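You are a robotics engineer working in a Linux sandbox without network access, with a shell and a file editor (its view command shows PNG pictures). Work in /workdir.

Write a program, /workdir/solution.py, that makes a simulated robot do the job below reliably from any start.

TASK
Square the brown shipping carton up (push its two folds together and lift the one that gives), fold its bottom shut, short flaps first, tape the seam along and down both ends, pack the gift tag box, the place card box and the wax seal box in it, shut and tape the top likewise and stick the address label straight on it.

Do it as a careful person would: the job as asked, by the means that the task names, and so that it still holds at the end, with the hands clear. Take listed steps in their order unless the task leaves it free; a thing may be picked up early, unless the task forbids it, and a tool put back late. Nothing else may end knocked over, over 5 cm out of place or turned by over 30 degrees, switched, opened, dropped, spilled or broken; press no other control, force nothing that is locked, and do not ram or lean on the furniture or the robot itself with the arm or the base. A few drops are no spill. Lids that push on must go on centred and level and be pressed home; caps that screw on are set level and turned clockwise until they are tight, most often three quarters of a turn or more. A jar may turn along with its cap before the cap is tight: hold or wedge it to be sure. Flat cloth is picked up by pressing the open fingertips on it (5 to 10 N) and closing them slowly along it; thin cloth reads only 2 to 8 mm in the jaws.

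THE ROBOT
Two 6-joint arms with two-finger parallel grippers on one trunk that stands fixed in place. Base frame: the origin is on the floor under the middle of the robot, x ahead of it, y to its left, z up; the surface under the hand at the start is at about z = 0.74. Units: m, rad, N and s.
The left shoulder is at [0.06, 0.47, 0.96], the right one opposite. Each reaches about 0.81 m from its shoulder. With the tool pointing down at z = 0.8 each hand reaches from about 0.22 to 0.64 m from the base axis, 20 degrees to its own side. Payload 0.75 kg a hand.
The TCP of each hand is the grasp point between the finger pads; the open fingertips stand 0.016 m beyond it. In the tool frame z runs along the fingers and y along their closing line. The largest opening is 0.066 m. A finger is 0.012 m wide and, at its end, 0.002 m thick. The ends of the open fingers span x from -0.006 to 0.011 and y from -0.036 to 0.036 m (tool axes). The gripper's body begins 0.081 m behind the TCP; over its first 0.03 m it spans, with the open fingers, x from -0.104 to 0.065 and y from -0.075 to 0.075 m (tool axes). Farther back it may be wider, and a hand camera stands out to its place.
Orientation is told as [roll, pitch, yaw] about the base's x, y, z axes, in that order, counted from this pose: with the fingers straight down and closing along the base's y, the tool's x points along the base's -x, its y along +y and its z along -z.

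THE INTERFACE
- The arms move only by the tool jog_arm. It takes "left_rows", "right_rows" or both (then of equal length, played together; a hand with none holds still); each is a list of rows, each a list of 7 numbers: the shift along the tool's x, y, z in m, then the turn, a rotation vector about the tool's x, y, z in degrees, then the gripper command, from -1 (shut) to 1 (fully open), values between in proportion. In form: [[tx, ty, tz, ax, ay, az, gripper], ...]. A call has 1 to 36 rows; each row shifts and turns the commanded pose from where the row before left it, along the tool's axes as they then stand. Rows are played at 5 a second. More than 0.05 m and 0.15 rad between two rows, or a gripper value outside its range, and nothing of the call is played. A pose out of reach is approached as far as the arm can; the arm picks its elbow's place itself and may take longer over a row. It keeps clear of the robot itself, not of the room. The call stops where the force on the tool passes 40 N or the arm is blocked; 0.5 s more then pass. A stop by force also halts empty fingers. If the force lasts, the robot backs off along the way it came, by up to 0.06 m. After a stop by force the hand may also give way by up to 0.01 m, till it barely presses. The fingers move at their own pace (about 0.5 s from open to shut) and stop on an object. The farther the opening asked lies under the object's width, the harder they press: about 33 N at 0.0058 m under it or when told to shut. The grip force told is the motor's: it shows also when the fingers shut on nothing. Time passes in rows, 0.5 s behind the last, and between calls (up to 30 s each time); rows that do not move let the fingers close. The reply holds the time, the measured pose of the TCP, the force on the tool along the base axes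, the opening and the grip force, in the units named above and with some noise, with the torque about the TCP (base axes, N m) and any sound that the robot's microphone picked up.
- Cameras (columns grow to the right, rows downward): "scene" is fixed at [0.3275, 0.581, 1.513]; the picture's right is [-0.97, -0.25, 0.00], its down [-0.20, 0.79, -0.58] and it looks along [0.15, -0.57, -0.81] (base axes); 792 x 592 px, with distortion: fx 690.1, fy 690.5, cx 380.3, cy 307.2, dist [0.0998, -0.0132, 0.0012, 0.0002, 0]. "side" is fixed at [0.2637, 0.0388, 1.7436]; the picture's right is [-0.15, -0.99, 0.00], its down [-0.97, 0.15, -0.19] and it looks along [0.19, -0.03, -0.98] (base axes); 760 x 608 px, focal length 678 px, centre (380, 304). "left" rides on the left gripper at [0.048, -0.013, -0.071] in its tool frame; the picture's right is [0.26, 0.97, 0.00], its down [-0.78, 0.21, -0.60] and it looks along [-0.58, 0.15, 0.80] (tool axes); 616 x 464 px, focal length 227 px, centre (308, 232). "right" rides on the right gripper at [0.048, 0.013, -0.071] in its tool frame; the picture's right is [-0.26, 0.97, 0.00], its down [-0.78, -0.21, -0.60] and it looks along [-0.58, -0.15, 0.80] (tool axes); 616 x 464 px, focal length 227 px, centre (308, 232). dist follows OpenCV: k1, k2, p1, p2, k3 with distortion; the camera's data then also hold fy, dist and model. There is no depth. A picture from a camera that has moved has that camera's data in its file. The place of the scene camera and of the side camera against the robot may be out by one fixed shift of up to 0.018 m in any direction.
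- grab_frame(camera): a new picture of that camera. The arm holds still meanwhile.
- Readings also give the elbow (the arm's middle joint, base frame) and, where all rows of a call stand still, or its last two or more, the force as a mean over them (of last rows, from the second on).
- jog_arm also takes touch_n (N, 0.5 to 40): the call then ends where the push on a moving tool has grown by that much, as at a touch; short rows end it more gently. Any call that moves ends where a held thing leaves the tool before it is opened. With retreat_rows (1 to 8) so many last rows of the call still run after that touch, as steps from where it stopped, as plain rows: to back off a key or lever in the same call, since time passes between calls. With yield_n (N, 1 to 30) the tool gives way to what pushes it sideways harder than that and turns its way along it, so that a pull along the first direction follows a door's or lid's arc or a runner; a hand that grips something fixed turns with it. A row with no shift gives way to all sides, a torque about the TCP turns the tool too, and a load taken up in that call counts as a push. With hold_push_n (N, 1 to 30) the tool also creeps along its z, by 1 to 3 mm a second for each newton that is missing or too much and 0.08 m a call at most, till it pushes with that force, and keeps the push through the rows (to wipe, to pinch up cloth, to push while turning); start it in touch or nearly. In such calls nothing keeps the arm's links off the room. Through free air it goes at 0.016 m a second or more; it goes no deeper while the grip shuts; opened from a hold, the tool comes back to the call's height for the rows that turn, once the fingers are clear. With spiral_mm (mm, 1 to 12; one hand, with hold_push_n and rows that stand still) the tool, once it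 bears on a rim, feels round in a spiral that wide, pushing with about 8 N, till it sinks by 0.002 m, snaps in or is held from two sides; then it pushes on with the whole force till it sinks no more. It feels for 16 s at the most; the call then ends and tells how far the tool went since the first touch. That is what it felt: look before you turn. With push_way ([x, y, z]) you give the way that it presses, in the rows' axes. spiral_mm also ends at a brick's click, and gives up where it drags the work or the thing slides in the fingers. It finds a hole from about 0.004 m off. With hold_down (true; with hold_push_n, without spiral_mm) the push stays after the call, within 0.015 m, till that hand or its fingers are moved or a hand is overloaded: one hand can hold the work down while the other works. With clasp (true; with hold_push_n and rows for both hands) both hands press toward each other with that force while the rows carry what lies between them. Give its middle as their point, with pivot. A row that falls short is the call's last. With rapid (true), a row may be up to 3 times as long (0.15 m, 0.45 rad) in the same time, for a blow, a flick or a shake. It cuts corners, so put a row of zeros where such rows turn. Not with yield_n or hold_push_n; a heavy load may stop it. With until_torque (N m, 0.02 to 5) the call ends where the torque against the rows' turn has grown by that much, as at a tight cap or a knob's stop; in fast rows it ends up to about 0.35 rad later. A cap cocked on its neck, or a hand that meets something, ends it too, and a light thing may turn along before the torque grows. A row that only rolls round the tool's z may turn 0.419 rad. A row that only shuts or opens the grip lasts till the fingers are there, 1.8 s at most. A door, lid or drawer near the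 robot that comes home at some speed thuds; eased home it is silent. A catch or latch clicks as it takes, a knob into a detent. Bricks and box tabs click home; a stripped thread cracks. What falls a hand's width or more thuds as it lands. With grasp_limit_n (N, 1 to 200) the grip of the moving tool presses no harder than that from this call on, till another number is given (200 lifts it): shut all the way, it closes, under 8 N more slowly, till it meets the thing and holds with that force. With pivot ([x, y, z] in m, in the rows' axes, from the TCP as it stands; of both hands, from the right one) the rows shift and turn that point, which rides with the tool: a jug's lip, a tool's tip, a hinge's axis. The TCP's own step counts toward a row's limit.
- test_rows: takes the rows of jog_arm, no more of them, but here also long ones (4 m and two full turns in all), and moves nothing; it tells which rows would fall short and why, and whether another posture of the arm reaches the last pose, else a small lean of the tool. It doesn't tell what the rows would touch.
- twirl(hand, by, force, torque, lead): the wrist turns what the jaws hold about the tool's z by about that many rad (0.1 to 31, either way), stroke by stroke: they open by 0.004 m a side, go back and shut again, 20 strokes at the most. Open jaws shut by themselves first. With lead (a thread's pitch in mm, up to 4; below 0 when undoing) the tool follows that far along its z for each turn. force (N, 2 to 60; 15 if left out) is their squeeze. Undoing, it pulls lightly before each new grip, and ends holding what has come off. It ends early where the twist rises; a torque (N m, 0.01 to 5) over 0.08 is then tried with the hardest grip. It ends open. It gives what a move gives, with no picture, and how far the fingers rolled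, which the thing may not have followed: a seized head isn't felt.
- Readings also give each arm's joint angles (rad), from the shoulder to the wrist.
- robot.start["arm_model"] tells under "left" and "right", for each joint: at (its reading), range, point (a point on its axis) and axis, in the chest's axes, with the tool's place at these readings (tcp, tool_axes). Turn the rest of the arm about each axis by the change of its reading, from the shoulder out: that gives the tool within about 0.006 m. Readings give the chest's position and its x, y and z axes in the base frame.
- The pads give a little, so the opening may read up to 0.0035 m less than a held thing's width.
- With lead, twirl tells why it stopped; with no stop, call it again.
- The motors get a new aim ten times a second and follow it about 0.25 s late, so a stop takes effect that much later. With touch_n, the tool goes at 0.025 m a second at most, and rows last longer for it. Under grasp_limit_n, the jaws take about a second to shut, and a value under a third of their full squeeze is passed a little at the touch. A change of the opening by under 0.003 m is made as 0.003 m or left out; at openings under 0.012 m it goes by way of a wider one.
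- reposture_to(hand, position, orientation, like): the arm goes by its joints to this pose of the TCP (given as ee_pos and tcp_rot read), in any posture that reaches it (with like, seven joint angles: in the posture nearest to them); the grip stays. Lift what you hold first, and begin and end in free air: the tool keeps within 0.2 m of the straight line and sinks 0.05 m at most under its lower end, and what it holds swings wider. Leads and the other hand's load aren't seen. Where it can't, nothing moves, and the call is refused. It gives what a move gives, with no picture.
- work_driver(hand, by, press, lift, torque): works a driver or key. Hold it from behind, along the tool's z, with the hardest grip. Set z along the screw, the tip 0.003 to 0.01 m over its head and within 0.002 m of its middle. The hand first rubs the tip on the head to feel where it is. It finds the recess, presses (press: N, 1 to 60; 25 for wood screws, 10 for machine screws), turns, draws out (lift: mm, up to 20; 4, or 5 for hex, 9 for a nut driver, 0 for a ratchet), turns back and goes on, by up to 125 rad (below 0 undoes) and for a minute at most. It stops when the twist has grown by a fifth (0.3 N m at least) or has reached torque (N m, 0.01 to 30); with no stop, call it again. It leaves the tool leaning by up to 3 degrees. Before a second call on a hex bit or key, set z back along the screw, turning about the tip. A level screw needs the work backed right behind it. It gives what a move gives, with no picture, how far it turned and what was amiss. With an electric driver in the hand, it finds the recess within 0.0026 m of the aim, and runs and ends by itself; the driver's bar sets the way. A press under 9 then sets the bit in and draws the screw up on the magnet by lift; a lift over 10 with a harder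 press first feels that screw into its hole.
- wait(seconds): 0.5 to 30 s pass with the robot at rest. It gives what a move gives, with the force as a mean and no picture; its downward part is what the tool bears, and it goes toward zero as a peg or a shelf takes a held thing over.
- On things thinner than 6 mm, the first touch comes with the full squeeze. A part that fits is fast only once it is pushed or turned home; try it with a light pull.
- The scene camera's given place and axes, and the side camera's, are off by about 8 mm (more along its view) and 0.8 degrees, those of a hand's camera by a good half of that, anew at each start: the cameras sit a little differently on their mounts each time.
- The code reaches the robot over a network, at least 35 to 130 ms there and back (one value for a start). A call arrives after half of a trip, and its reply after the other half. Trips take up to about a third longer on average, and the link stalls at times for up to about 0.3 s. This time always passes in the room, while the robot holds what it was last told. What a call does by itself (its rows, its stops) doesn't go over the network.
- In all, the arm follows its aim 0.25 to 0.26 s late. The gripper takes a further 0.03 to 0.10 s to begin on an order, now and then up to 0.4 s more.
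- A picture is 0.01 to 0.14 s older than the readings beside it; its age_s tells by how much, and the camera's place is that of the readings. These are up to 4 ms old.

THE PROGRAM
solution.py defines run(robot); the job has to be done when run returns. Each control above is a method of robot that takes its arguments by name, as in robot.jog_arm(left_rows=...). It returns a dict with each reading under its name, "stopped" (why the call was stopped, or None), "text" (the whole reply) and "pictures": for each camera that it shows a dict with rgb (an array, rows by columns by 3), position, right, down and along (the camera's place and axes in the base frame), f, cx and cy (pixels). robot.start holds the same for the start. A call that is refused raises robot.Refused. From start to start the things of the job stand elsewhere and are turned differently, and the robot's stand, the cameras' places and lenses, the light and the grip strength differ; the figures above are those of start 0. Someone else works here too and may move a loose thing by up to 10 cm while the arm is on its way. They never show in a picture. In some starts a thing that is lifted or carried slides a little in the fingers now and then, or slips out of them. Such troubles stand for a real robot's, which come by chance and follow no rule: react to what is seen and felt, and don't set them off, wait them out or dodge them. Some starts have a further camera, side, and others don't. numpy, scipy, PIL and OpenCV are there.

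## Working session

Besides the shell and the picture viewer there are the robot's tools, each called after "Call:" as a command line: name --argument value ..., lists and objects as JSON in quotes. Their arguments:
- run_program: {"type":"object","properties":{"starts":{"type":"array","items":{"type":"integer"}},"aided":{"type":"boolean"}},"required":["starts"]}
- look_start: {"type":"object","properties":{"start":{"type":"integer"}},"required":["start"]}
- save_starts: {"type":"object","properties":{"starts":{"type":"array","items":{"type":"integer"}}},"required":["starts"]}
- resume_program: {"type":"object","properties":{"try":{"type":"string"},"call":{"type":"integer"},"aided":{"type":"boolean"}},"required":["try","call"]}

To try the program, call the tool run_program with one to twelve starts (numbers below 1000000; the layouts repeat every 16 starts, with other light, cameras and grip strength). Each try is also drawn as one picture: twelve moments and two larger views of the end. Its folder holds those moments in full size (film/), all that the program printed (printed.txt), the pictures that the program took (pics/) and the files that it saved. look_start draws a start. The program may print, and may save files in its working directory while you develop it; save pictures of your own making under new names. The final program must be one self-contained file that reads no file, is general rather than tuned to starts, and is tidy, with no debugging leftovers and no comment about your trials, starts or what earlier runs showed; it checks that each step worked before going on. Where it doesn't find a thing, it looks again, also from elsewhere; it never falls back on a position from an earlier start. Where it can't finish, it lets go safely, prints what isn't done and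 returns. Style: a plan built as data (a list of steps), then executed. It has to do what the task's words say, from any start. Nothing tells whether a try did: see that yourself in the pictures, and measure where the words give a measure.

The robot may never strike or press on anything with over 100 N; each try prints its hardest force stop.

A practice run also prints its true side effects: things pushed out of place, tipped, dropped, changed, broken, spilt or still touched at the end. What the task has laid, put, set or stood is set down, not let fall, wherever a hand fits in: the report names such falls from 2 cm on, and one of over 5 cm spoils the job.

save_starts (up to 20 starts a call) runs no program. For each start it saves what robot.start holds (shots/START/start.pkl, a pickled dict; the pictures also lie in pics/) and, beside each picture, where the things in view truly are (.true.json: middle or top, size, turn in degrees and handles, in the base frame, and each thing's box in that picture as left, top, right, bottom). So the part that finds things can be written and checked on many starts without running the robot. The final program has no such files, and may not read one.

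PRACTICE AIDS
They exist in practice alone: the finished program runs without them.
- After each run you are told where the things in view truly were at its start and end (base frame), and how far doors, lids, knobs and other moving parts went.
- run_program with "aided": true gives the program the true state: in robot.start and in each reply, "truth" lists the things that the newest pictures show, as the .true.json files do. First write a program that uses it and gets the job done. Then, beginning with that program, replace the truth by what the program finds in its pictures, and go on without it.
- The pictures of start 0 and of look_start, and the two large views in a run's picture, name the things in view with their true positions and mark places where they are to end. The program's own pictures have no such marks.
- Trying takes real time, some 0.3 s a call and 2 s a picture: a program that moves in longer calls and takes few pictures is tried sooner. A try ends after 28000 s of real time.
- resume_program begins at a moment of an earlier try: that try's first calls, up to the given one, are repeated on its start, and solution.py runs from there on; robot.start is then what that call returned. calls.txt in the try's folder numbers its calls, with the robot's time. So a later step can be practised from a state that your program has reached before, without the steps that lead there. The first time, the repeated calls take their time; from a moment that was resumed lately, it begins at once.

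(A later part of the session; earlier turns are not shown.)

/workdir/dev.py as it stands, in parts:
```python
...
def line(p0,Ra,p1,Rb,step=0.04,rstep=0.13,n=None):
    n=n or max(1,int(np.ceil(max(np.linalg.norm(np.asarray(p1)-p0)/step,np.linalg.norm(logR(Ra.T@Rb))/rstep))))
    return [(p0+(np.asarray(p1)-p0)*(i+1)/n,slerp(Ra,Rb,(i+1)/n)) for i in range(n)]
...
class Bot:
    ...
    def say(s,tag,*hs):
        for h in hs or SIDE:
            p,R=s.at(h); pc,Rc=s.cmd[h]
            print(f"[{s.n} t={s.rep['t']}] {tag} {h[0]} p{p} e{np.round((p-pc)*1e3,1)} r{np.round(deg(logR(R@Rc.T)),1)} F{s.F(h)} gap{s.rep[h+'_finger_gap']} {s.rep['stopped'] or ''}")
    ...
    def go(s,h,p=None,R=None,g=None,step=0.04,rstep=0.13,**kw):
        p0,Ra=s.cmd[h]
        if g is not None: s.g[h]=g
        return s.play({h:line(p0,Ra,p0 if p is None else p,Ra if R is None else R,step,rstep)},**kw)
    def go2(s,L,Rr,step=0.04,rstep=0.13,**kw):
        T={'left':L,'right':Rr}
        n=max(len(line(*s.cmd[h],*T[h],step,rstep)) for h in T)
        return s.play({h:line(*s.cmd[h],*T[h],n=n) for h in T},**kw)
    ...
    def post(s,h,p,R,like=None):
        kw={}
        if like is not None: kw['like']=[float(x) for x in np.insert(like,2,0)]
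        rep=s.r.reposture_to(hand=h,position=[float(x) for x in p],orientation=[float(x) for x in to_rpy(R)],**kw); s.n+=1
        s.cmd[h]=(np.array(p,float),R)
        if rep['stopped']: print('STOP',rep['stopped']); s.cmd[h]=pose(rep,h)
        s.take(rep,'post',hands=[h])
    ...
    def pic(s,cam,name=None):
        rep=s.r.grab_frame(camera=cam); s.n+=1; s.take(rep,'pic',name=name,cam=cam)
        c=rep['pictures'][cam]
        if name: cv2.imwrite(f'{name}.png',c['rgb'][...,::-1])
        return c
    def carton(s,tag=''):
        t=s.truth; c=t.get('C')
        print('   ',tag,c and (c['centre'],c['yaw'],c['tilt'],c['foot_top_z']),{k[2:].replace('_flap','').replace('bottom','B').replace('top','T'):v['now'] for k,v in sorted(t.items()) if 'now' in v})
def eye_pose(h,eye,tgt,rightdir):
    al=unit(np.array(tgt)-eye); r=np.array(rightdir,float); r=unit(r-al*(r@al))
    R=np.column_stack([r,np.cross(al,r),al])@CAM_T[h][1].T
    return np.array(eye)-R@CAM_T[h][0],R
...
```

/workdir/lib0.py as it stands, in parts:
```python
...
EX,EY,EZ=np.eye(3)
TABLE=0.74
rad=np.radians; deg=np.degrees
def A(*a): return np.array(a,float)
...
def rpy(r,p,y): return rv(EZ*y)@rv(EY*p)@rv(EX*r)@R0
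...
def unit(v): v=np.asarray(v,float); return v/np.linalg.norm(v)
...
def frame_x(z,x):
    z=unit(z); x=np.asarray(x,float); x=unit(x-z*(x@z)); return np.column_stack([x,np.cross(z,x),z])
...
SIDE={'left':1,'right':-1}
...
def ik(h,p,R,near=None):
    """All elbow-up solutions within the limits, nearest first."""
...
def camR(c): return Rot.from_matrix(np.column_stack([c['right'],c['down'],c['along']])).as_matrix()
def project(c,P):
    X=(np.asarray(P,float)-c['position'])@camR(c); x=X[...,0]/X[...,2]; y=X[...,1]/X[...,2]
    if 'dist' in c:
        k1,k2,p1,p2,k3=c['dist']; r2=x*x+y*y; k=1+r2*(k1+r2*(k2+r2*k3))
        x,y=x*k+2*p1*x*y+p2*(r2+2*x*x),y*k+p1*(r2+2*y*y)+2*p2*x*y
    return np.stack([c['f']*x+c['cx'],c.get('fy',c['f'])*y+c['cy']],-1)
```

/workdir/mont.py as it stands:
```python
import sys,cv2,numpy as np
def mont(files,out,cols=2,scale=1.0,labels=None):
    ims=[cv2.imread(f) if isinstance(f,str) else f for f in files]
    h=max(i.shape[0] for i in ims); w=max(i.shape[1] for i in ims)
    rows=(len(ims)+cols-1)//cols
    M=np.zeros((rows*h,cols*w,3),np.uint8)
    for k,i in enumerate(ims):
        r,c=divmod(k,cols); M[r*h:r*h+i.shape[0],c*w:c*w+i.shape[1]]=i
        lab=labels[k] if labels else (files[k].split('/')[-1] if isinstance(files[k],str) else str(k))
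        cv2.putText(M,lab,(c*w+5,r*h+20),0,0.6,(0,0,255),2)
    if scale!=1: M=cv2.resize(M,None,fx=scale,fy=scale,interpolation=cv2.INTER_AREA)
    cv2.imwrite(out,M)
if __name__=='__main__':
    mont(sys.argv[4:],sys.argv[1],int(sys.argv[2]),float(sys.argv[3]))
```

View /workdir/v/a.png

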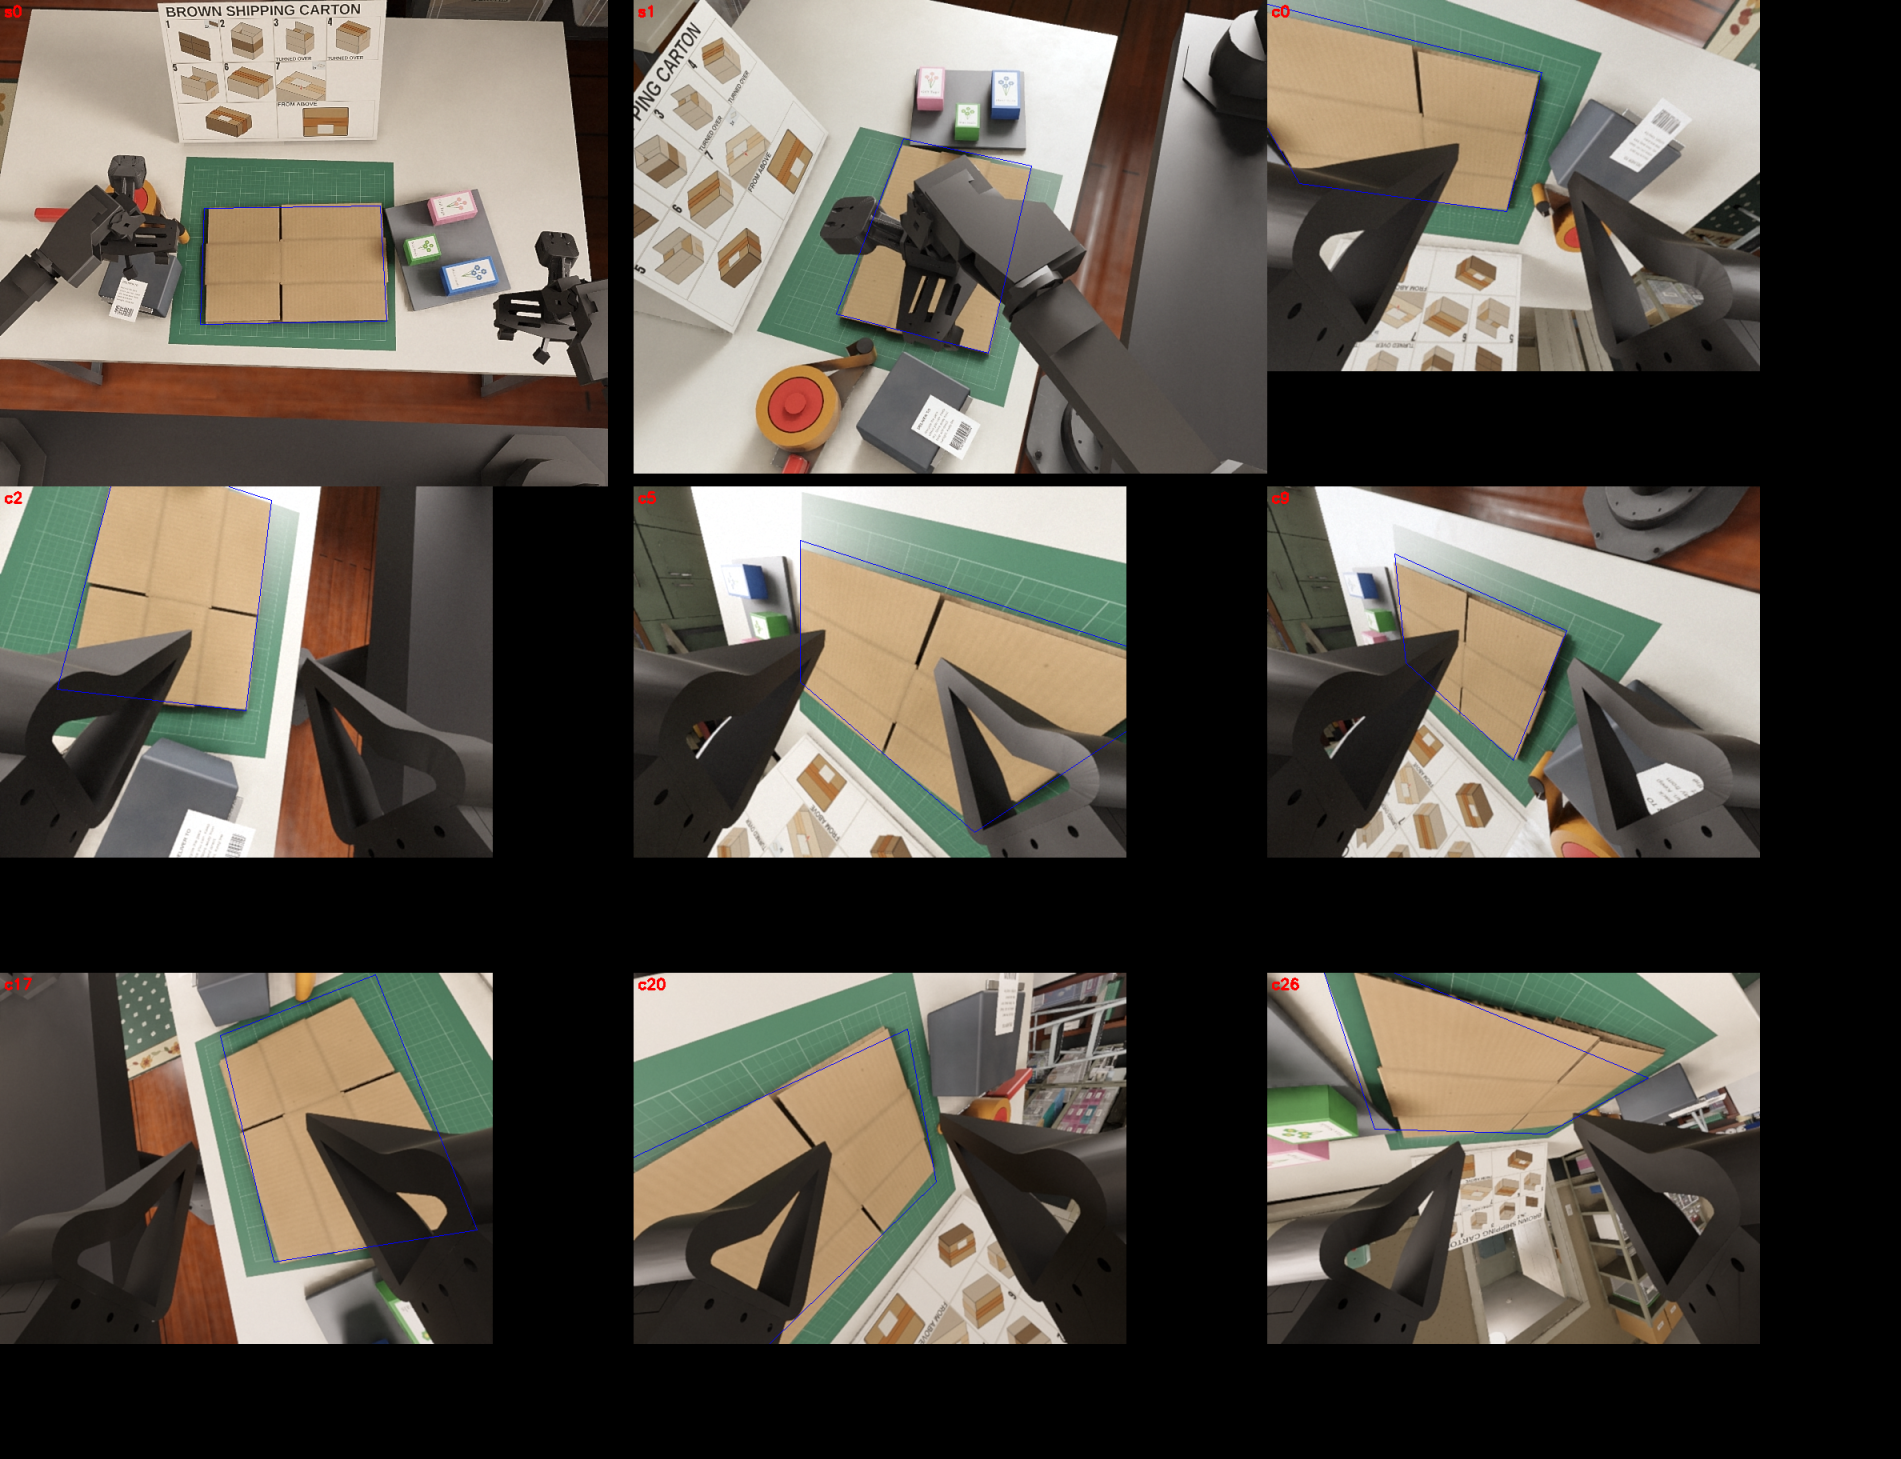

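```bash
cd /workdir; cat > e.py <<'E'
def main(b):
    b.post('right',A(0.3,-0.4,1.05),rpy(0,0,0)); b.say('post','right')
    b.post('left',A(0.4,0.2,1.05),rpy(0,0,0)); b.say('post','left')
    def look(h,eye,tgt,rd,name):
        p,R=eye_pose(h,A(*eye),A(*tgt),rd)
        if not ik(h,p,R): print('no ik',name); return
        b.post(h,p,R); b.say(name,h); b.pic(h,name)
    look('left',[0.56,0.08,0.95],[0.75,0.08,0.82],[0,1,0],'p1')
    look('left',[0.58,0.08,1.0],[0.78,0.08,0.90],[0,1,0],'p2')
    b.post('left',A(0.4,0.2,1.05),rpy(0,0,0))
    look('right',[0.56,-0.1,0.95],[0.75,-0.1,0.82],[0,1,0],'p3')
    look('right',[0.58,-0.1,1.0],[0.78,-0.1,0.90],[0,1,0],'p4')
    # gun tip about (0.44,0.13)
    b.post('right',A(0.35,-0.1,0.95),rpy(0,0,0))
    tip=A(0.455,0.19,0.78)
    for k,(d,rd) in enumerate([((-0.01,-0.12,0.07),(-1,0,0)),((0.04,-0.11,0.07),(-1,-0.3,0)),((-0.05,-0.11,0.06),(-1,0.3,0))]):
        look('right',tip+d,tip+A(0,0,0.04),rd,f'g{k}')
    b.post('right',A(0.3,-0.4,1.05),rpy(0,0,0))
    for k,(d,rd) in enumerate([((0,0.0,0.14),(0,1,0)),((0.05,0.0,0.135),(0,-1,0)),((0.06,0.05,0.135),(1,-1,0))]):
        look('left',tip+d,tip+A(0.03,0,0)*(1 if k==0 else -1),rd,f'h{k}')
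        b.go('left',b.cmd['left'][0]+A(0,0,0.08))
E
./mk e.py; python3 - <<'E'
import json
for c in ['scene','side','left','right']:
  for t in json.load(open(f'/workdir/shots/9/pics/000_{c}.true.json'))['things']:
    if 'gun' in t['name'] or 'tape' in t['name']: print(t)
from lib0 import *
import importlib
s=pickle.load(open('shots/9/start.pkl','rb'));c=s['pictures']['side']
def back(c,uv,z):
    d=camR(c)@A((uv[0]-c['cx'])/c['f'],(uv[1]-c['cy'])/c['f'],1); return c['position']+d*(z-c['position'][2])/d[2]
for uv in [(125,235),(215,150),(490,140)]: print(back(c,uv,0.76))
E
```

```text
[0.567 0.248 0.76 ]
[0.7026 0.1197 0.76  ]
[ 0.6959 -0.3014  0.76  ]
```

```bash
cd /workdir; sed -i 's/tip=A(0.455,0.19,0.78)/tip=A(0.475,0.14,0.78)/; s/\[0.56,0.08,0.95\],\[0.75,0.08,0.82\]/[0.52,0.03,0.97],[0.72,-0.02,0.80]/; s/\[0.58,0.08,1.0\],\[0.78,0.08,0.90\]/[0.55,0.05,1.02],[0.78,0.0,0.86]/; s/\[0.56,-0.1,0.95\],\[0.75,-0.1,0.82\]/[0.55,-0.15,0.97],[0.72,-0.15,0.80]/; s/\[0.58,-0.1,1.0\],\[0.78,-0.1,0.90\]/[0.59,-0.15,1.04],[0.78,-0.15,0.86]/' e.py; ./mk e.py
```

```text
(no output)
```

Call:
run_program --starts '[8]'

```text
start 8: the program ran to its end; ended at 19 s after 16 calls; force stops 0; side effects: none; picture: runs/004_start8/film.png
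truly, at the start (base frame, m): gift tag box middle [0.448, -0.432, 0.764], turned -111.0 degrees; brown shipping carton inside top [0.383, -0.049, 0.818], turned -82.0 degrees; place card box middle [0.387, -0.563, 0.763], turned -111.0 degrees; wax seal box middle [0.343, -0.469, 0.766], turned -111.0 degrees; address label middle [0.301, 0.236, 0.815], turned -111.0 degrees; brown shipping carton left bottom flap middle [0.339, -0.024, 0.748], turned to 0.0 degrees (shut 90.0, open 0.0); brown shipping carton left wall middle [0.418, -0.013, 0.748], turned to 2.0 degrees (shut 90.0, open 0.0); brown shipping carton front bottom flap middle [0.339, -0.055, 0.742], turned to 0.0 degrees (shut 90.0, open 0.0); brown shipping carton back bottom flap middle [0.36, -0.203, 0.751], turned to 0.0 degrees (shut 90.0, open 0.0); brown shipping carton left top flap middle [0.497, -0.002, 0.748], turned to 0.0 degrees (shut 90.0, open 0.0); brown shipping carton back wall middle [0.443, -0.192, 0.751], turned to 178.0 degrees (shut 90.0, open 0.0); brown shipping carton front top flap middle [0.505, -0.032, 0.742], turned to 0.0 degrees (shut 90.0, open 0.0); label feeder middle [0.343, 0.22, 0.777], turned -111.0 degrees; order board middle [0.393, -0.491, 0.744], turned -111.0 degrees; brown shipping carton back top flap middle [0.526, -0.18, 0.751], turned to 0.0 degrees (shut 90.0, open 0.0); red tape gun middle [0.516, 0.278, 0.769], turned -88.0 degrees
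truly, at the end (base frame, m): brown shipping carton middle [0.422, -0.043, 0.742], turned -82.0 degrees; gift tag box middle [0.448, -0.432, 0.764], turned -111.0 degrees; brown shipping carton inside top [0.383, -0.049, 0.818], turned -82.0 degrees; place card box middle [0.387, -0.563, 0.763], turned -111.0 degrees; wax seal box middle [0.343, -0.469, 0.766], turned -111.0 degrees; address label middle [0.301, 0.236, 0.815], turned -111.0 degrees; red tape gun middle [0.516, 0.278, 0.769], turned -88.0 degrees; label feeder middle [0.343, 0.22, 0.777], turned -111.0 degrees; brown shipping carton left top flap middle [0.497, -0.002, 0.748], turned to 0.0 degrees (shut 90.0, open 0.0); brown shipping carton left wall middle [0.418, -0.013, 0.748], turned to 2.0 degrees (shut 90.0, open 0.0); brown shipping carton front top flap middle [0.505, -0.032, 0.742], turned to 0.0 degrees (shut 90.0, open 0.0); brown shipping carton left bottom flap middle [0.339, -0.024, 0.748], turned to 0.0 degrees (shut 90.0, open 0.0); brown shipping carton front bottom flap middle [0.339, -0.055, 0.742], turned to 0.0 degrees (shut 90.0, open 0.0); order board middle [0.393, -0.491, 0.744], turned -111.0 degrees; brown shipping carton right bottom flap middle [0.368, -0.232, 0.744], turned to -0.0 degrees (shut 90.0, open 0.0); brown shipping carton back bottom flap middle [0.36, -0.203, 0.751], turned to 0.0 degrees (shut 90.0, open 0.0)
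truly, parts that move: brown shipping carton left bottom flap turns from 90 (shut) to 0 (open) degrees: 0 at the start, 0 to 0 on the way, 0 at the end; brown shipping carton left wall turns from 90 (shut) to 0 (open) degrees: 2 at the start, 2 to 2 on the way, 2 at the end; brown shipping carton front bottom flap turns from 90 (shut) to 0 (open) degrees: 0 at the start, 0 to 0 on the way, 0 at the end; brown shipping carton back bottom flap turns from 90 (shut) to 0 (open) degrees: 0 at the start, 0 to 0 on the way, 0 at the end; brown shipping carton left top flap turns from 90 (shut) to 0 (open) degrees: 0 at the start, 0 to 0 on the way, 0 at the end; brown shipping carton back wall turns from 90 (shut) to 0 (open) degrees: 178 at the start, 178 to 178 on the way, 178 at the end; brown shipping carton front top flap turns from 90 (shut) to 0 (open) degrees: 0 at the start, 0 to 0 on the way, 0 at the end; brown shipping carton back top flap turns from 90 (shut) to 0 (open) degrees: 0 at the start, 0 to 0 on the way, 0 at the end
[1 t=1.2] post r p[ 0.3022 -0.3991  1.0456] e[ 2.2  0.9 -4.4] r[-0.1  0.7 -0.2] F[4.7 2.2 1.1] gap0.0661 
[2 t=3.0] post l p[0.4011 0.1985 1.0358] e[  1.1  -1.5 -14.2] r[1.3 1.6 0.1] F[10.8 -9.3  3.6] gap0.0661 
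no ik p1
no ik p2
no ik p3
no ik p4
[5 t=7.6] g0 r p[0.4687 0.0999 0.8149] e[ -3.6  -3.2 -11.7] r[-1.4  0.9 -0. ] F[-5.5 -5.4  2.5] gap0.0661 
no ik g1
[7 t=9.0] g2 r p[0.4549 0.1015 0.7911] e[ -5.7  -5.8 -32.2] r[-2.4  1.9  0.3] F[12.5 15.2 -6.8] gap0.0661 
no ik h0
[11 t=15.7] h1 l p[0.4824 0.1419 0.8351] e[-0.7  2.3 -4. ] r[0.3 0.4 0.3] F[-2.2  1.2  2.2] gap0.0661 
[14 t=17.9] h2 l p[0.4877 0.168  0.8375] e[-3.1  2.3 -7. ] r[ 0.8  0.8 -0.4] F[-10.4   8.4   0.3] gap0.0661
```

```bash
cd /workdir; python3 - <<'E'
from mont import *
d='runs/004_start8/'
ims=[cv2.resize(cv2.imread(d+n+'.png')[60:340,170:450],None,fx=2.6,fy=2.6,interpolation=cv2.INTER_CUBIC) for n in ['g0','g2','h1','h2']]
mont(ims,'v/a.png',2)
E
```

```text
(no output)
```

View /workdir/v/a.png

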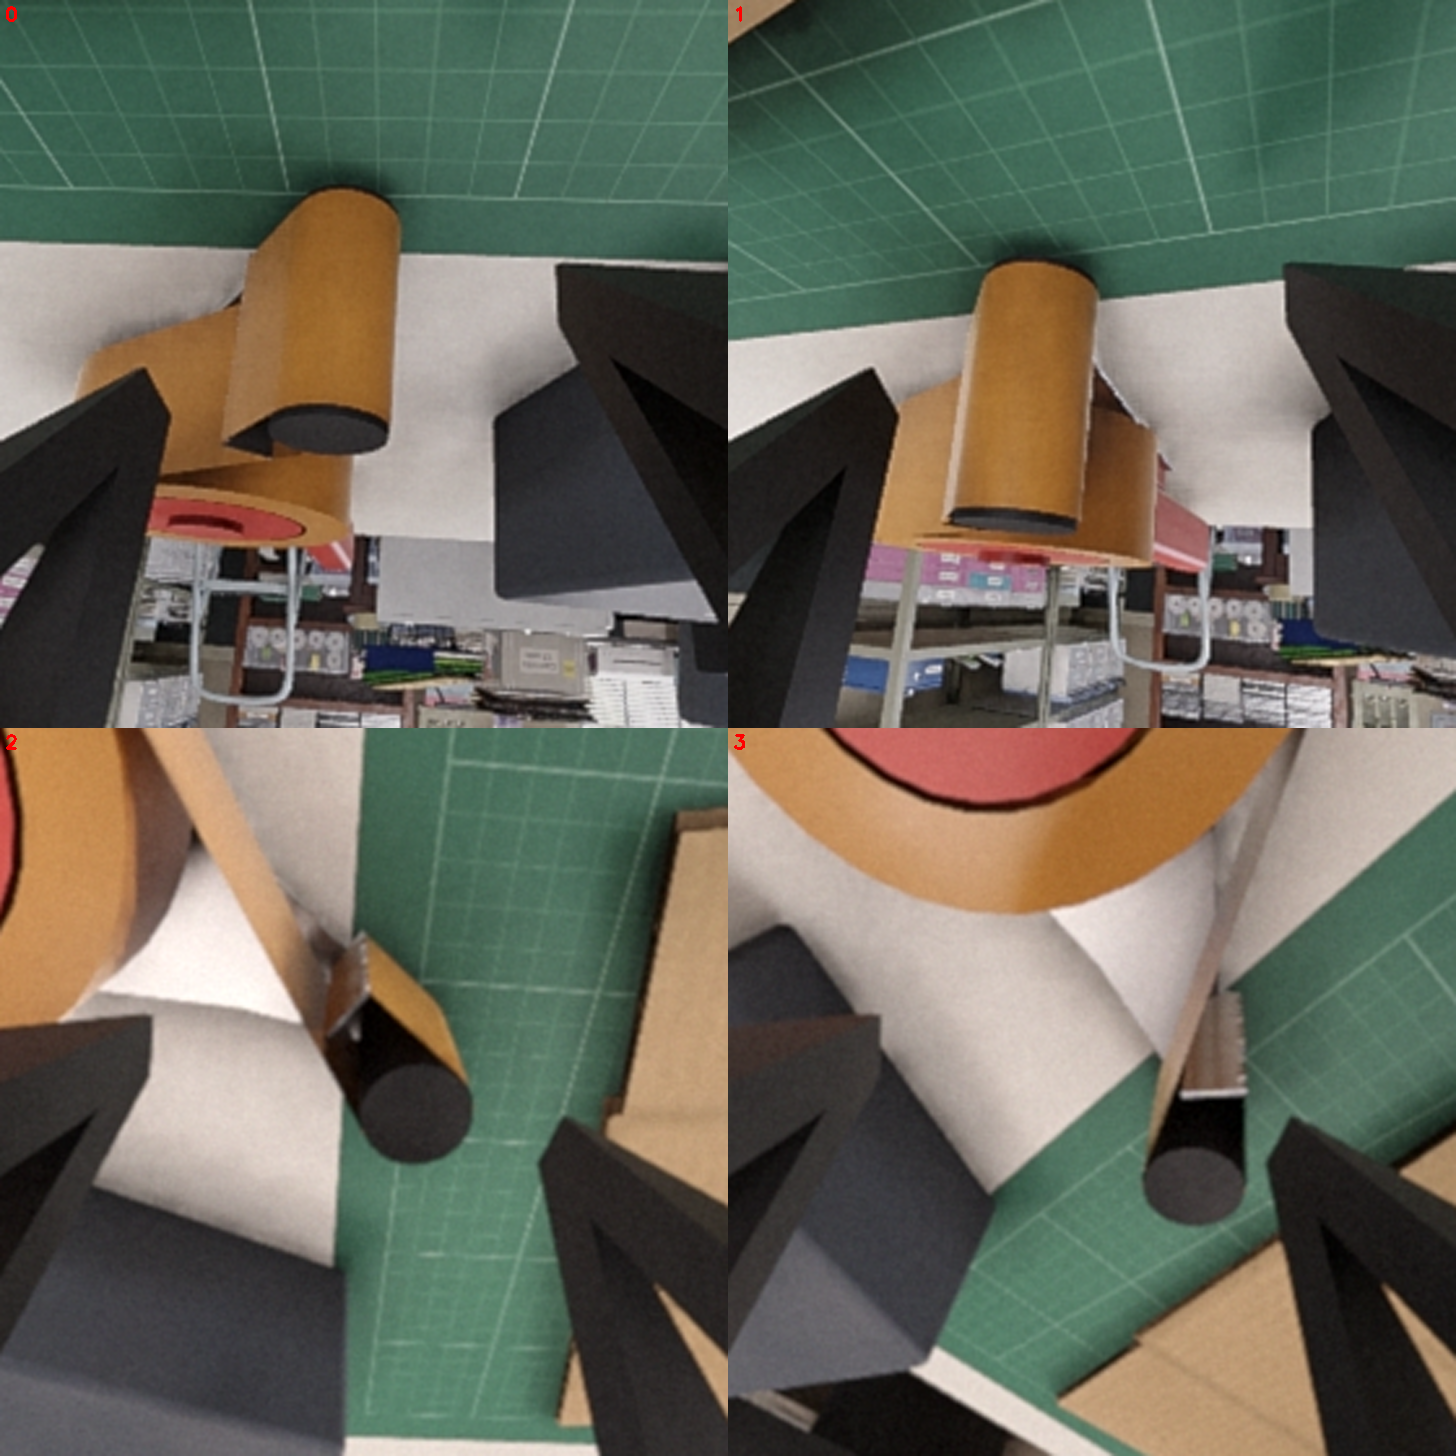

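```bash
cd /workdir; cat > t.py <<'E'
from lib0 import *
from mont import mont
def ortho(c,z=0.74,res=0.003,x=(0.15,0.9),y=(0.7,-0.7)):
    X,Y=np.meshgrid(np.arange(x[1],x[0],-res),np.arange(y[0],y[1],-res),indexing='ij')
    uv=project(c,np.stack([X,Y,np.full_like(X,z)],-1)).astype(np.float32)
    return cv2.remap(c['rgb'],uv[...,0],uv[...,1],cv2.INTER_LINEAR)[...,::-1].copy()
ims=[]
for i in range(16):
    s=pickle.load(open(f'shots/{i}/start.pkl','rb'))
    im=ortho(s['pictures']['side'])
    px=lambda x,y:(int((0.7-y)/0.003),int((0.9-x)/0.003))
    for x in np.arange(0.2,0.9,0.1): cv2.line(im,px(x,0.7),px(x,0.67),(255,0,0),1); cv2.line(im,px(x,0.01),px(x,-0.01),(255,0,0),1)
    cv2.line(im,px(0.9,0),px(0.15,0),(255,0,0),1)
    for sy in(1,-1): cv2.circle(im,px(0.06,0.47*sy),int(0.6/0.003),(0,0,255),1)
    ims.append(im)
mont(ims,'v/a.png',4,1,[str(i) for i in range(16)])
E
python3 t.py
```

```text
(no output)
```

View /workdir/v/a.png

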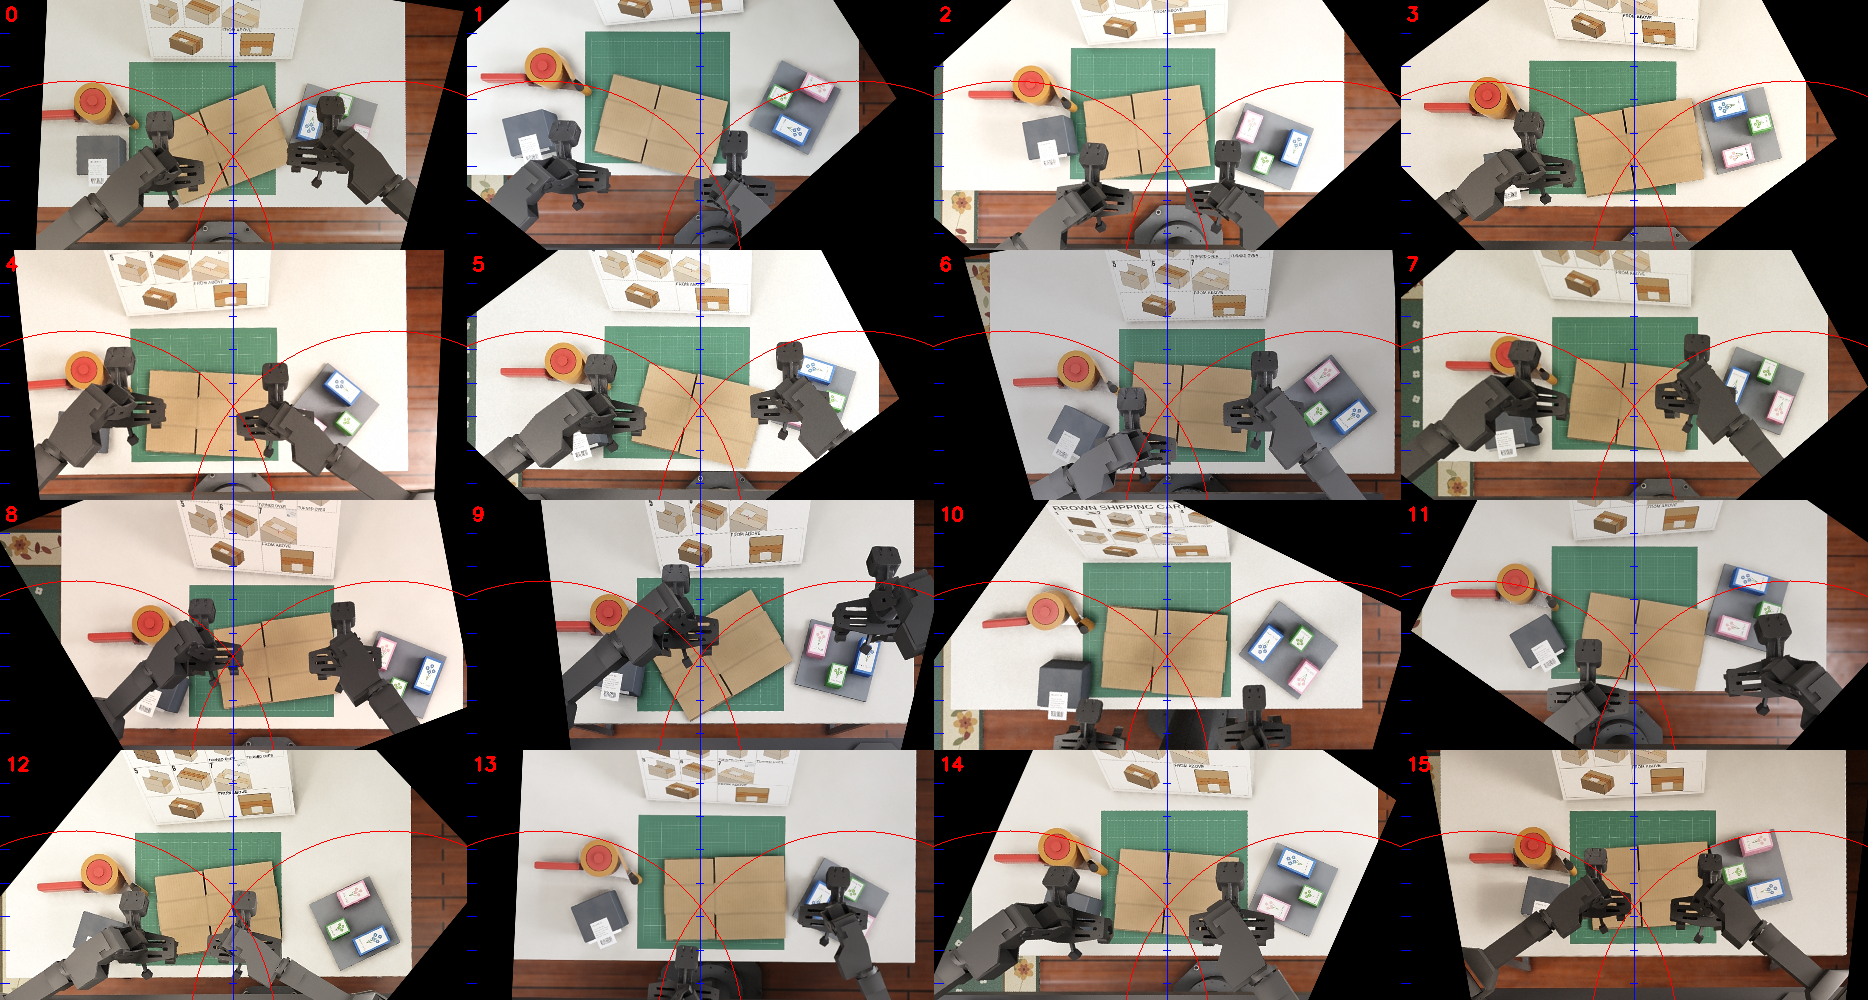

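```bash
cd /workdir
cat > e.py <<'E'
def main(b):
    b.pic('side')
    C=b.truth['C']; c=A(*C['centre'][:2],TABLE); y=rad(C['yaw']); u=A(np.cos(y),np.sin(y),0); v=np.cross(EZ,u)
    def hand(h,s,z,tilt):
        sg=SIDE[h]; zt=unit(sg*u*np.sin(tilt)-EZ*np.cos(tilt))
        R=frame_x(zt,-sg*u)   # camera on the outer side
        return c+u*s+EZ*z-0.016*zt,R
    tl=rad(20); tr=rad(25)
    b.g={'left':0.0,'right':0.0}
    b.post('left',*hand('left',-0.125,0.12,tl)); b.post('right',*hand('right',0.275,0.12,tr))
    b.go2(hand('left',-0.125,0.03,tl),hand('right',0.275,0.03,tr)); b.say('above')
    for h,s,t in(('left',-0.125,tl),('right',0.275,tr)):
        b.go(h,*hand(h,s,-0.03,t),step=0.005,touch_n=6); b.say('touch',h)
        print(b.rep['text'])
    b.pic('scene','a0'); b.pic('left','l0');b.pic('right','r0')
    b.go('left',b.cmd['left'][0]+u*0.02,step=0.005); b.say('in','left')
    b.go('right',b.cmd['right'][0]-u*0.02,step=0.005); b.say('in','right')
    b.pic('side'); b.carton()
    for i in range(5):
        b.go('right',b.cmd['right'][0]-u*0.005,step=0.005); b.say('in')
        b.pic('side'); b.carton()
    b.pic('scene','a1'); b.pic('left','l1');b.pic('right','r1')
    for i in range(5):
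        b.go('right',b.cmd['right'][0]-u*0.003+EZ*0.01,step=0.005); b.say('up')
        b.pic('side'); b.carton()
    b.pic('scene','a2'); b.pic('left','l2');b.pic('right','r2')
E
./mk e.py
```

```text
(no output)
```

Call:
run_program --starts '[8]' --aided true

```text
start 8: the program crashed; ended at 0 s after 1 calls; force stops 0; side effects: none; picture: runs/005_start8/film.png
truly, at the start (base frame, m): gift tag box middle [0.448, -0.432, 0.764], turned -111.0 degrees; brown shipping carton inside top [0.383, -0.049, 0.818], turned -82.0 degrees; place card box middle [0.387, -0.563, 0.763], turned -111.0 degrees; wax seal box middle [0.343, -0.469, 0.766], turned -111.0 degrees; address label middle [0.301, 0.236, 0.815], turned -111.0 degrees; brown shipping carton left bottom flap middle [0.339, -0.024, 0.748], turned to 0.0 degrees (shut 90.0, open 0.0); brown shipping carton left wall middle [0.418, -0.013, 0.748], turned to 2.0 degrees (shut 90.0, open 0.0); brown shipping carton front bottom flap middle [0.339, -0.055, 0.742], turned to 0.0 degrees (shut 90.0, open 0.0); brown shipping carton back bottom flap middle [0.36, -0.203, 0.751], turned to 0.0 degrees (shut 90.0, open 0.0); brown shipping carton left top flap middle [0.497, -0.002, 0.748], turned to 0.0 degrees (shut 90.0, open 0.0); brown shipping carton back wall middle [0.443, -0.192, 0.751], turned to 178.0 degrees (shut 90.0, open 0.0); brown shipping carton front top flap middle [0.505, -0.032, 0.742], turned to 0.0 degrees (shut 90.0, open 0.0); label feeder middle [0.343, 0.22, 0.777], turned -111.0 degrees; order board middle [0.393, -0.491, 0.744], turned -111.0 degrees; brown shipping carton back top flap middle [0.526, -0.18, 0.751], turned to 0.0 degrees (shut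 90.0, open 0.0); red tape gun middle [0.516, 0.278, 0.769], turned -88.0 degrees
truly, at the end (base frame, m): gift tag box middle [0.448, -0.432, 0.764], turned -111.0 degrees; brown shipping carton inside top [0.383, -0.049, 0.818], turned -82.0 degrees; place card box middle [0.387, -0.563, 0.763], turned -111.0 degrees; wax seal box middle [0.343, -0.469, 0.766], turned -111.0 degrees; address label middle [0.301, 0.236, 0.815], turned -111.0 degrees; brown shipping carton left bottom flap middle [0.339, -0.024, 0.748], turned to 0.0 degrees (shut 90.0, open 0.0); brown shipping carton left wall middle [0.418, -0.013, 0.748], turned to 2.0 degrees (shut 90.0, open 0.0); brown shipping carton front bottom flap middle [0.339, -0.055, 0.742], turned to 0.0 degrees (shut 90.0, open 0.0); brown shipping carton back bottom flap middle [0.36, -0.203, 0.751], turned to 0.0 degrees (shut 90.0, open 0.0); brown shipping carton left top flap middle [0.497, -0.002, 0.748], turned to 0.0 degrees (shut 90.0, open 0.0); brown shipping carton back wall middle [0.443, -0.192, 0.751], turned to 178.0 degrees (shut 90.0, open 0.0); brown shipping carton front top flap middle [0.505, -0.032, 0.742], turned to 0.0 degrees (shut 90.0, open 0.0); label feeder middle [0.343, 0.22, 0.777], turned -111.0 degrees; order board middle [0.393, -0.491, 0.744], turned -111.0 degrees; brown shipping carton back top flap middle [0.526, -0.18, 0.751], turned to 0.0 degrees (shut 90.0, open 0.0); red tape gun middle [0.516, 0.278, 0.769], turned -88.0 degrees
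truly, parts that move: brown shipping carton left bottom flap turns from 90 (shut) to 0 (open) degrees: 0 at the start, 0 to 0 on the way, 0 at the end; brown shipping carton left wall turns from 90 (shut) to 0 (open) degrees: 2 at the start, 2 to 2 on the way, 2 at the end; brown shipping carton front bottom flap turns from 90 (shut) to 0 (open) degrees: 0 at the start, 0 to 0 on the way, 0 at the end; brown shipping carton back bottom flap turns from 90 (shut) to 0 (open) degrees: 0 at the start, 0 to 0 on the way, 0 at the end; brown shipping carton left top flap turns from 90 (shut) to 0 (open) degrees: 0 at the start, 0 to 0 on the way, 0 at the end; brown shipping carton back wall turns from 90 (shut) to 0 (open) degrees: 178 at the start, 178 to 178 on the way, 178 at the end; brown shipping carton front top flap turns from 90 (shut) to 0 (open) degrees: 0 at the start, 0 to 0 on the way, 0 at the end; brown shipping carton back top flap turns from 90 (shut) to 0 (open) degrees: 0 at the start, 0 to 0 on the way, 0 at the end
Traceback (most recent call last):
  File "solution.py", line 149, in run
    try: main(b)
         ~~~~^^^
  File "solution.py", line 153, in main
    C=b.truth['C']; c=A(*C['centre'][:2],TABLE); y=rad(C['yaw']); u=A(np.cos(y),np.sin(y),0); v=np.cross(EZ,u)
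      ~~~~~~~^^^^^
KeyError: 'C'
```

```bash
cd /workdir; sed -i "s/C=b.truth\['C'\]; c=A(\*C\['centre'\]\[:2\],TABLE); y=rad(C\['yaw'\]); u=A(np.cos(y),np.sin(y),0); v=np.cross(EZ,u)/C=b.truth['C_inside']; y=rad(C['yaw']); u=A(np.cos(y),np.sin(y),0); v=np.cross(EZ,u); c=A(*C['top'][:2],TABLE)+0.0395*v/" e.py; ./mk e.py
```

```text
(no output)
```

Call:
run_program --starts '[8]' --aided true

```text
start 8: the program ran to its end; ended at 25 s after 38 calls; force stops 0; side effects: none; picture: runs/006_start8/film.png
truly, at the start (base frame, m): gift tag box middle [0.448, -0.432, 0.764], turned -111.0 degrees; brown shipping carton inside top [0.383, -0.049, 0.818], turned -82.0 degrees; place card box middle [0.387, -0.563, 0.763], turned -111.0 degrees; wax seal box middle [0.343, -0.469, 0.766], turned -111.0 degrees; address label middle [0.301, 0.236, 0.815], turned -111.0 degrees; brown shipping carton left bottom flap middle [0.339, -0.024, 0.748], turned to 0.0 degrees (shut 90.0, open 0.0); brown shipping carton left wall middle [0.418, -0.013, 0.748], turned to 2.0 degrees (shut 90.0, open 0.0); brown shipping carton front bottom flap middle [0.339, -0.055, 0.742], turned to 0.0 degrees (shut 90.0, open 0.0); brown shipping carton back bottom flap middle [0.36, -0.203, 0.751], turned to 0.0 degrees (shut 90.0, open 0.0); brown shipping carton left top flap middle [0.497, -0.002, 0.748], turned to 0.0 degrees (shut 90.0, open 0.0); brown shipping carton back wall middle [0.443, -0.192, 0.751], turned to 178.0 degrees (shut 90.0, open 0.0); brown shipping carton front top flap middle [0.505, -0.032, 0.742], turned to 0.0 degrees (shut 90.0, open 0.0); label feeder middle [0.343, 0.22, 0.777], turned -111.0 degrees; order board middle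 [0.393, -0.491, 0.744], turned -111.0 degrees; brown shipping carton back top flap middle [0.526, -0.18, 0.751], turned to 0.0 degrees (shut 90.0, open 0.0); red tape gun middle [0.516, 0.278, 0.769], turned -88.0 degrees
truly, at the end (base frame, m): brown shipping carton middle [0.416, -0.012, 0.742], turned -81.0 degrees; gift tag box middle [0.448, -0.432, 0.764], turned -111.0 degrees; brown shipping carton inside top [0.377, -0.018, 0.818], turned -81.0 degrees; place card box middle [0.387, -0.563, 0.763], turned -111.0 degrees; wax seal box middle [0.343, -0.469, 0.766], turned -111.0 degrees; address label middle [0.301, 0.236, 0.815], turned -111.0 degrees; brown shipping carton left wall middle [0.411, 0.018, 0.748], turned to 2.0 degrees (shut 90.0, open 0.0); brown shipping carton left top flap middle [0.49, 0.031, 0.748], turned to 0.0 degrees (shut 90.0, open 0.0); brown shipping carton right wall middle [0.445, -0.189, 0.744], turned to 2.0 degrees (shut 90.0, open 0.0); brown shipping carton left bottom flap middle [0.332, 0.005, 0.748], turned to 0.0 degrees (shut 90.0, open 0.0); brown shipping carton right bottom flap middle [0.366, -0.202, 0.744], turned to -0.0 degrees (shut 90.0, open 0.0); brown shipping carton front top flap middle [0.498, 0.002, 0.742], turned to 0.0 degrees (shut 90.0, open 0.0); brown shipping carton back wall middle [0.44, -0.159, 0.751], turned to 178.0 degrees (shut 90.0, open 0.0); brown shipping carton front bottom flap middle [0.333, -0.025, 0.742], turned to 0.0 degrees (shut 90.0, open 0.0); brown shipping carton right top flap middle [0.524, -0.176, 0.744], turned to -0.0 degrees (shut 90.0, open 0.0); brown shipping carton back bottom flap middle [0.357, -0.173, 0.751], turned to 0.0 degrees (shut 90.0, open 0.0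)
truly, parts that move: brown shipping carton left bottom flap turns from 90 (shut) to 0 (open) degrees: 0 at the start, 0 to 0 on the way, 0 at the end; brown shipping carton left wall turns from 90 (shut) to 0 (open) degrees: 2 at the start, 2 to 2 on the way, 2 at the end; brown shipping carton front bottom flap turns from 90 (shut) to 0 (open) degrees: 0 at the start, 0 to 0 on the way, 0 at the end; brown shipping carton back bottom flap turns from 90 (shut) to 0 (open) degrees: 0 at the start, 0 to 0 on the way, 0 at the end; brown shipping carton left top flap turns from 90 (shut) to 0 (open) degrees: 0 at the start, 0 to 0 on the way, 0 at the end; brown shipping carton back wall turns from 90 (shut) to 0 (open) degrees: 178 at the start, 178 to 178 on the way, 178 at the end; brown shipping carton front top flap turns from 90 (shut) to 0 (open) degrees: 0 at the start, 0 to 0 on the way, 0 at the end; brown shipping carton back top flap turns from 90 (shut) to 0 (open) degrees: 0 at the start, 0 to 0 on the way, 0 at the end
7 -1.7  3.2] gap0.0329 
     ([0.416, -0.015, 0.742], -81.0, 0, [0.74, 0.744]) {'back_B': 0.0, 'back_T': 0.0, 'back_wall': 178.0, 'front_B': 0.0, 'front_T': 0.0, 'left_B': 0.0, 'left_T': 0.0, 'left_wall': 2.0, 'right_B': -0.0, 'right_T': -0.0, 'right_wall': 2.0}
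[26 t=19.8] up l p[0.4069 0.0673 0.7663] e[0.4 0.8 3.5] r[0. 0. 0.] F[-5.1  5.2  1.4] gap0.0329 
[26 t=19.8] up r p[ 0.4506 -0.2781  0.7649] e[-2.7 -3.6 -7.5] r[-0.5  0.8 -0.4] F[-1.7 -1.1 -4.4] gap0.0329 
     ([0.416, -0.013, 0.742], -81.0, 0, [0.74, 0.743]) {'back_B': 0.0, 'back_T': 0.0, 'back_wall': 178.0, 'front_B': 0.0, 'front_T': 0.0, 'left_B': 0.0, 'left_T': 0.0, 'left_wall': 2.0, 'right_B': -0.0, 'right_T': -0.0, 'right_wall': 2.0}
[28 t=21.1] up l p[0.4069 0.0672 0.7662] e[0.4 0.7 3.4] r[0. 0. 0.] F[-3.6  3.8  2.6] gap0.0329 
[28 t=21.1] up r p[ 0.4496 -0.2761  0.7718] e[ -3.3  -4.6 -10.6] r[-0.7  1.2 -0.4] F[ 1.1 -0.3 -7.4] gap0.0329 
     ([0.416, -0.012, 0.742], -81.0, 0, [0.74, 0.743]) {'back_B': 0.0, 'back_T': 0.0, 'back_wall': 178.0, 'front_B': 0.0, 'front_T': 0.0, 'left_B': 0.0, 'left_T': 0.0, 'left_wall': 2.0, 'right_B': -0.0, 'right_T': -0.0, 'right_wall': 2.0}
[30 t=22.3] up l p[0.4069 0.0672 0.7662] e[0.4 0.7 3.4] r[0. 0. 0.] F[-3.7  3.8  2.4] gap0.0329 
[30 t=22.3] up r p[ 0.4479 -0.272   0.7818] e[ -4.6  -3.5 -10.6] r[-0.6  1.3 -0.3] F[ 1.2  0.1 -6.2] gap0.0329 
     ([0.416, -0.012, 0.742], -81.0, 0, [0.74, 0.743]) {'back_B': 0.0, 'back_T': 0.0, 'back_wall': 178.0, 'front_B': 0.0, 'front_T': 0.0, 'left_B': 0.0, 'left_T': 0.0, 'left_wall': 2.0, 'right_B': -0.0, 'right_T': -0.0, 'right_wall': 2.0}
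[32 t=23.5] up l p[0.4069 0.0671 0.7662] e[0.4 0.6 3.4] r[0. 0. 0.] F[-3.3  4.5  1.3] gap0.0329 
[32 t=23.5] up r p[ 0.447  -0.2697  0.7909] e[ -5.1  -4.1 -11.5] r[-0.6  1.3 -0.3] F[ 0.7 -0.4 -6.7] gap0.0329 
     ([0.416, -0.012, 0.742], -81.0, 0, [0.74, 0.743]) {'back_B': 0.0, 'back_T': 0.0, 'back_wall': 178.0, 'front_B': 0.0, 'front_T': 0.0, 'left_B': 0.0, 'left_T': 0.0, 'left_wall': 2.0, 'right_B': -0.0, 'right_T': -0.0, 'right_wall': 2.0}
[34 t=24.7] up l p[0.407  0.067  0.7661] e[0.5 0.5 3.3] r[0. 0. 0.] F[-3.6  2.9  2.3] gap0.0329 
[34 t=24.7] up r p[ 0.447  -0.2662  0.8005] e[ -4.6  -3.6 -11.9] r[-0.6  1.3 -0.3] F[ 0.9  1.  -7. ] gap0.0329 
     ([0.416, -0.012, 0.742], -81.0, 0, [0.74, 0.743]) {'back_B': 0.0, 'back_T': 0.0, 'back_wall': 178.0, 'front_B': 0.0, 'front_T': 0.0, 'left_B': 0.0, 'left_T': 0.0, 'left_wall': 2.0, 'right_B': -0.0, 'right_T': -0.0, 'right_wall': 2.0}
```

```bash
cd /workdir; head -42 runs/006_start8/printed.txt | grep -v "^left_\|^right_\|^chest" | cut -c1-250 | head -30; python3 mont.py v/a.png 3 0.8 runs/006_start8/{a0,l0,r0,a1,l1,r1}.png
```

```text
[4 t=5.9] above l p[0.4032 0.0861 0.781 ] e[-0.8  0.4 -4. ] r[ 0.5  0.5 -0.4] F[1.8 0.  2.2] gap0.0329 
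[4 t=5.9] above r p[ 0.4598 -0.3224  0.7846] e[-1.5  0.1  0.1] r[-0.3  0.5  0.5] F[1.  0.5 3. ] gap0.0329 
STOP stopped in row 7 (left hand): the force on the tool changed by as much as was asked; the commanded pose now lies on the row's line, as far along as the tool got
[5 t=7.8] touch l p[0.4037 0.0863 0.7628] e[0. 0. 0.] r[0. 0. 0.] F[-0.1 -0.1 -1.8] gap0.0329 stopped in row 7 (left hand): the force on the tool changed by as much as was asked; the commanded pose now lies on the row's line, as far along as the tool
t: 7.8
left joints allow a turn about the tool's z of: [2.094, -4.014]
stopped in row 7 (left hand): the force on the tool changed by as much as was asked; the commanded pose now lies on the row's line, as far along as the tool got
STOP stopped in row 8 (right hand): the force on the tool changed by as much as was asked; the commanded pose now lies on the row's line, as far along as the tool got
[6 t=9.9] touch r p[ 0.46   -0.322   0.7624] e[0. 0. 0.] r[0. 0. 0.] F[-1.5  0.6  1.8] gap0.0329 stopped in row 8 (right hand): the force on the tool changed by as much as was asked; the commanded pose now lies on the row's line, as far along as the 
t: 9.9
```

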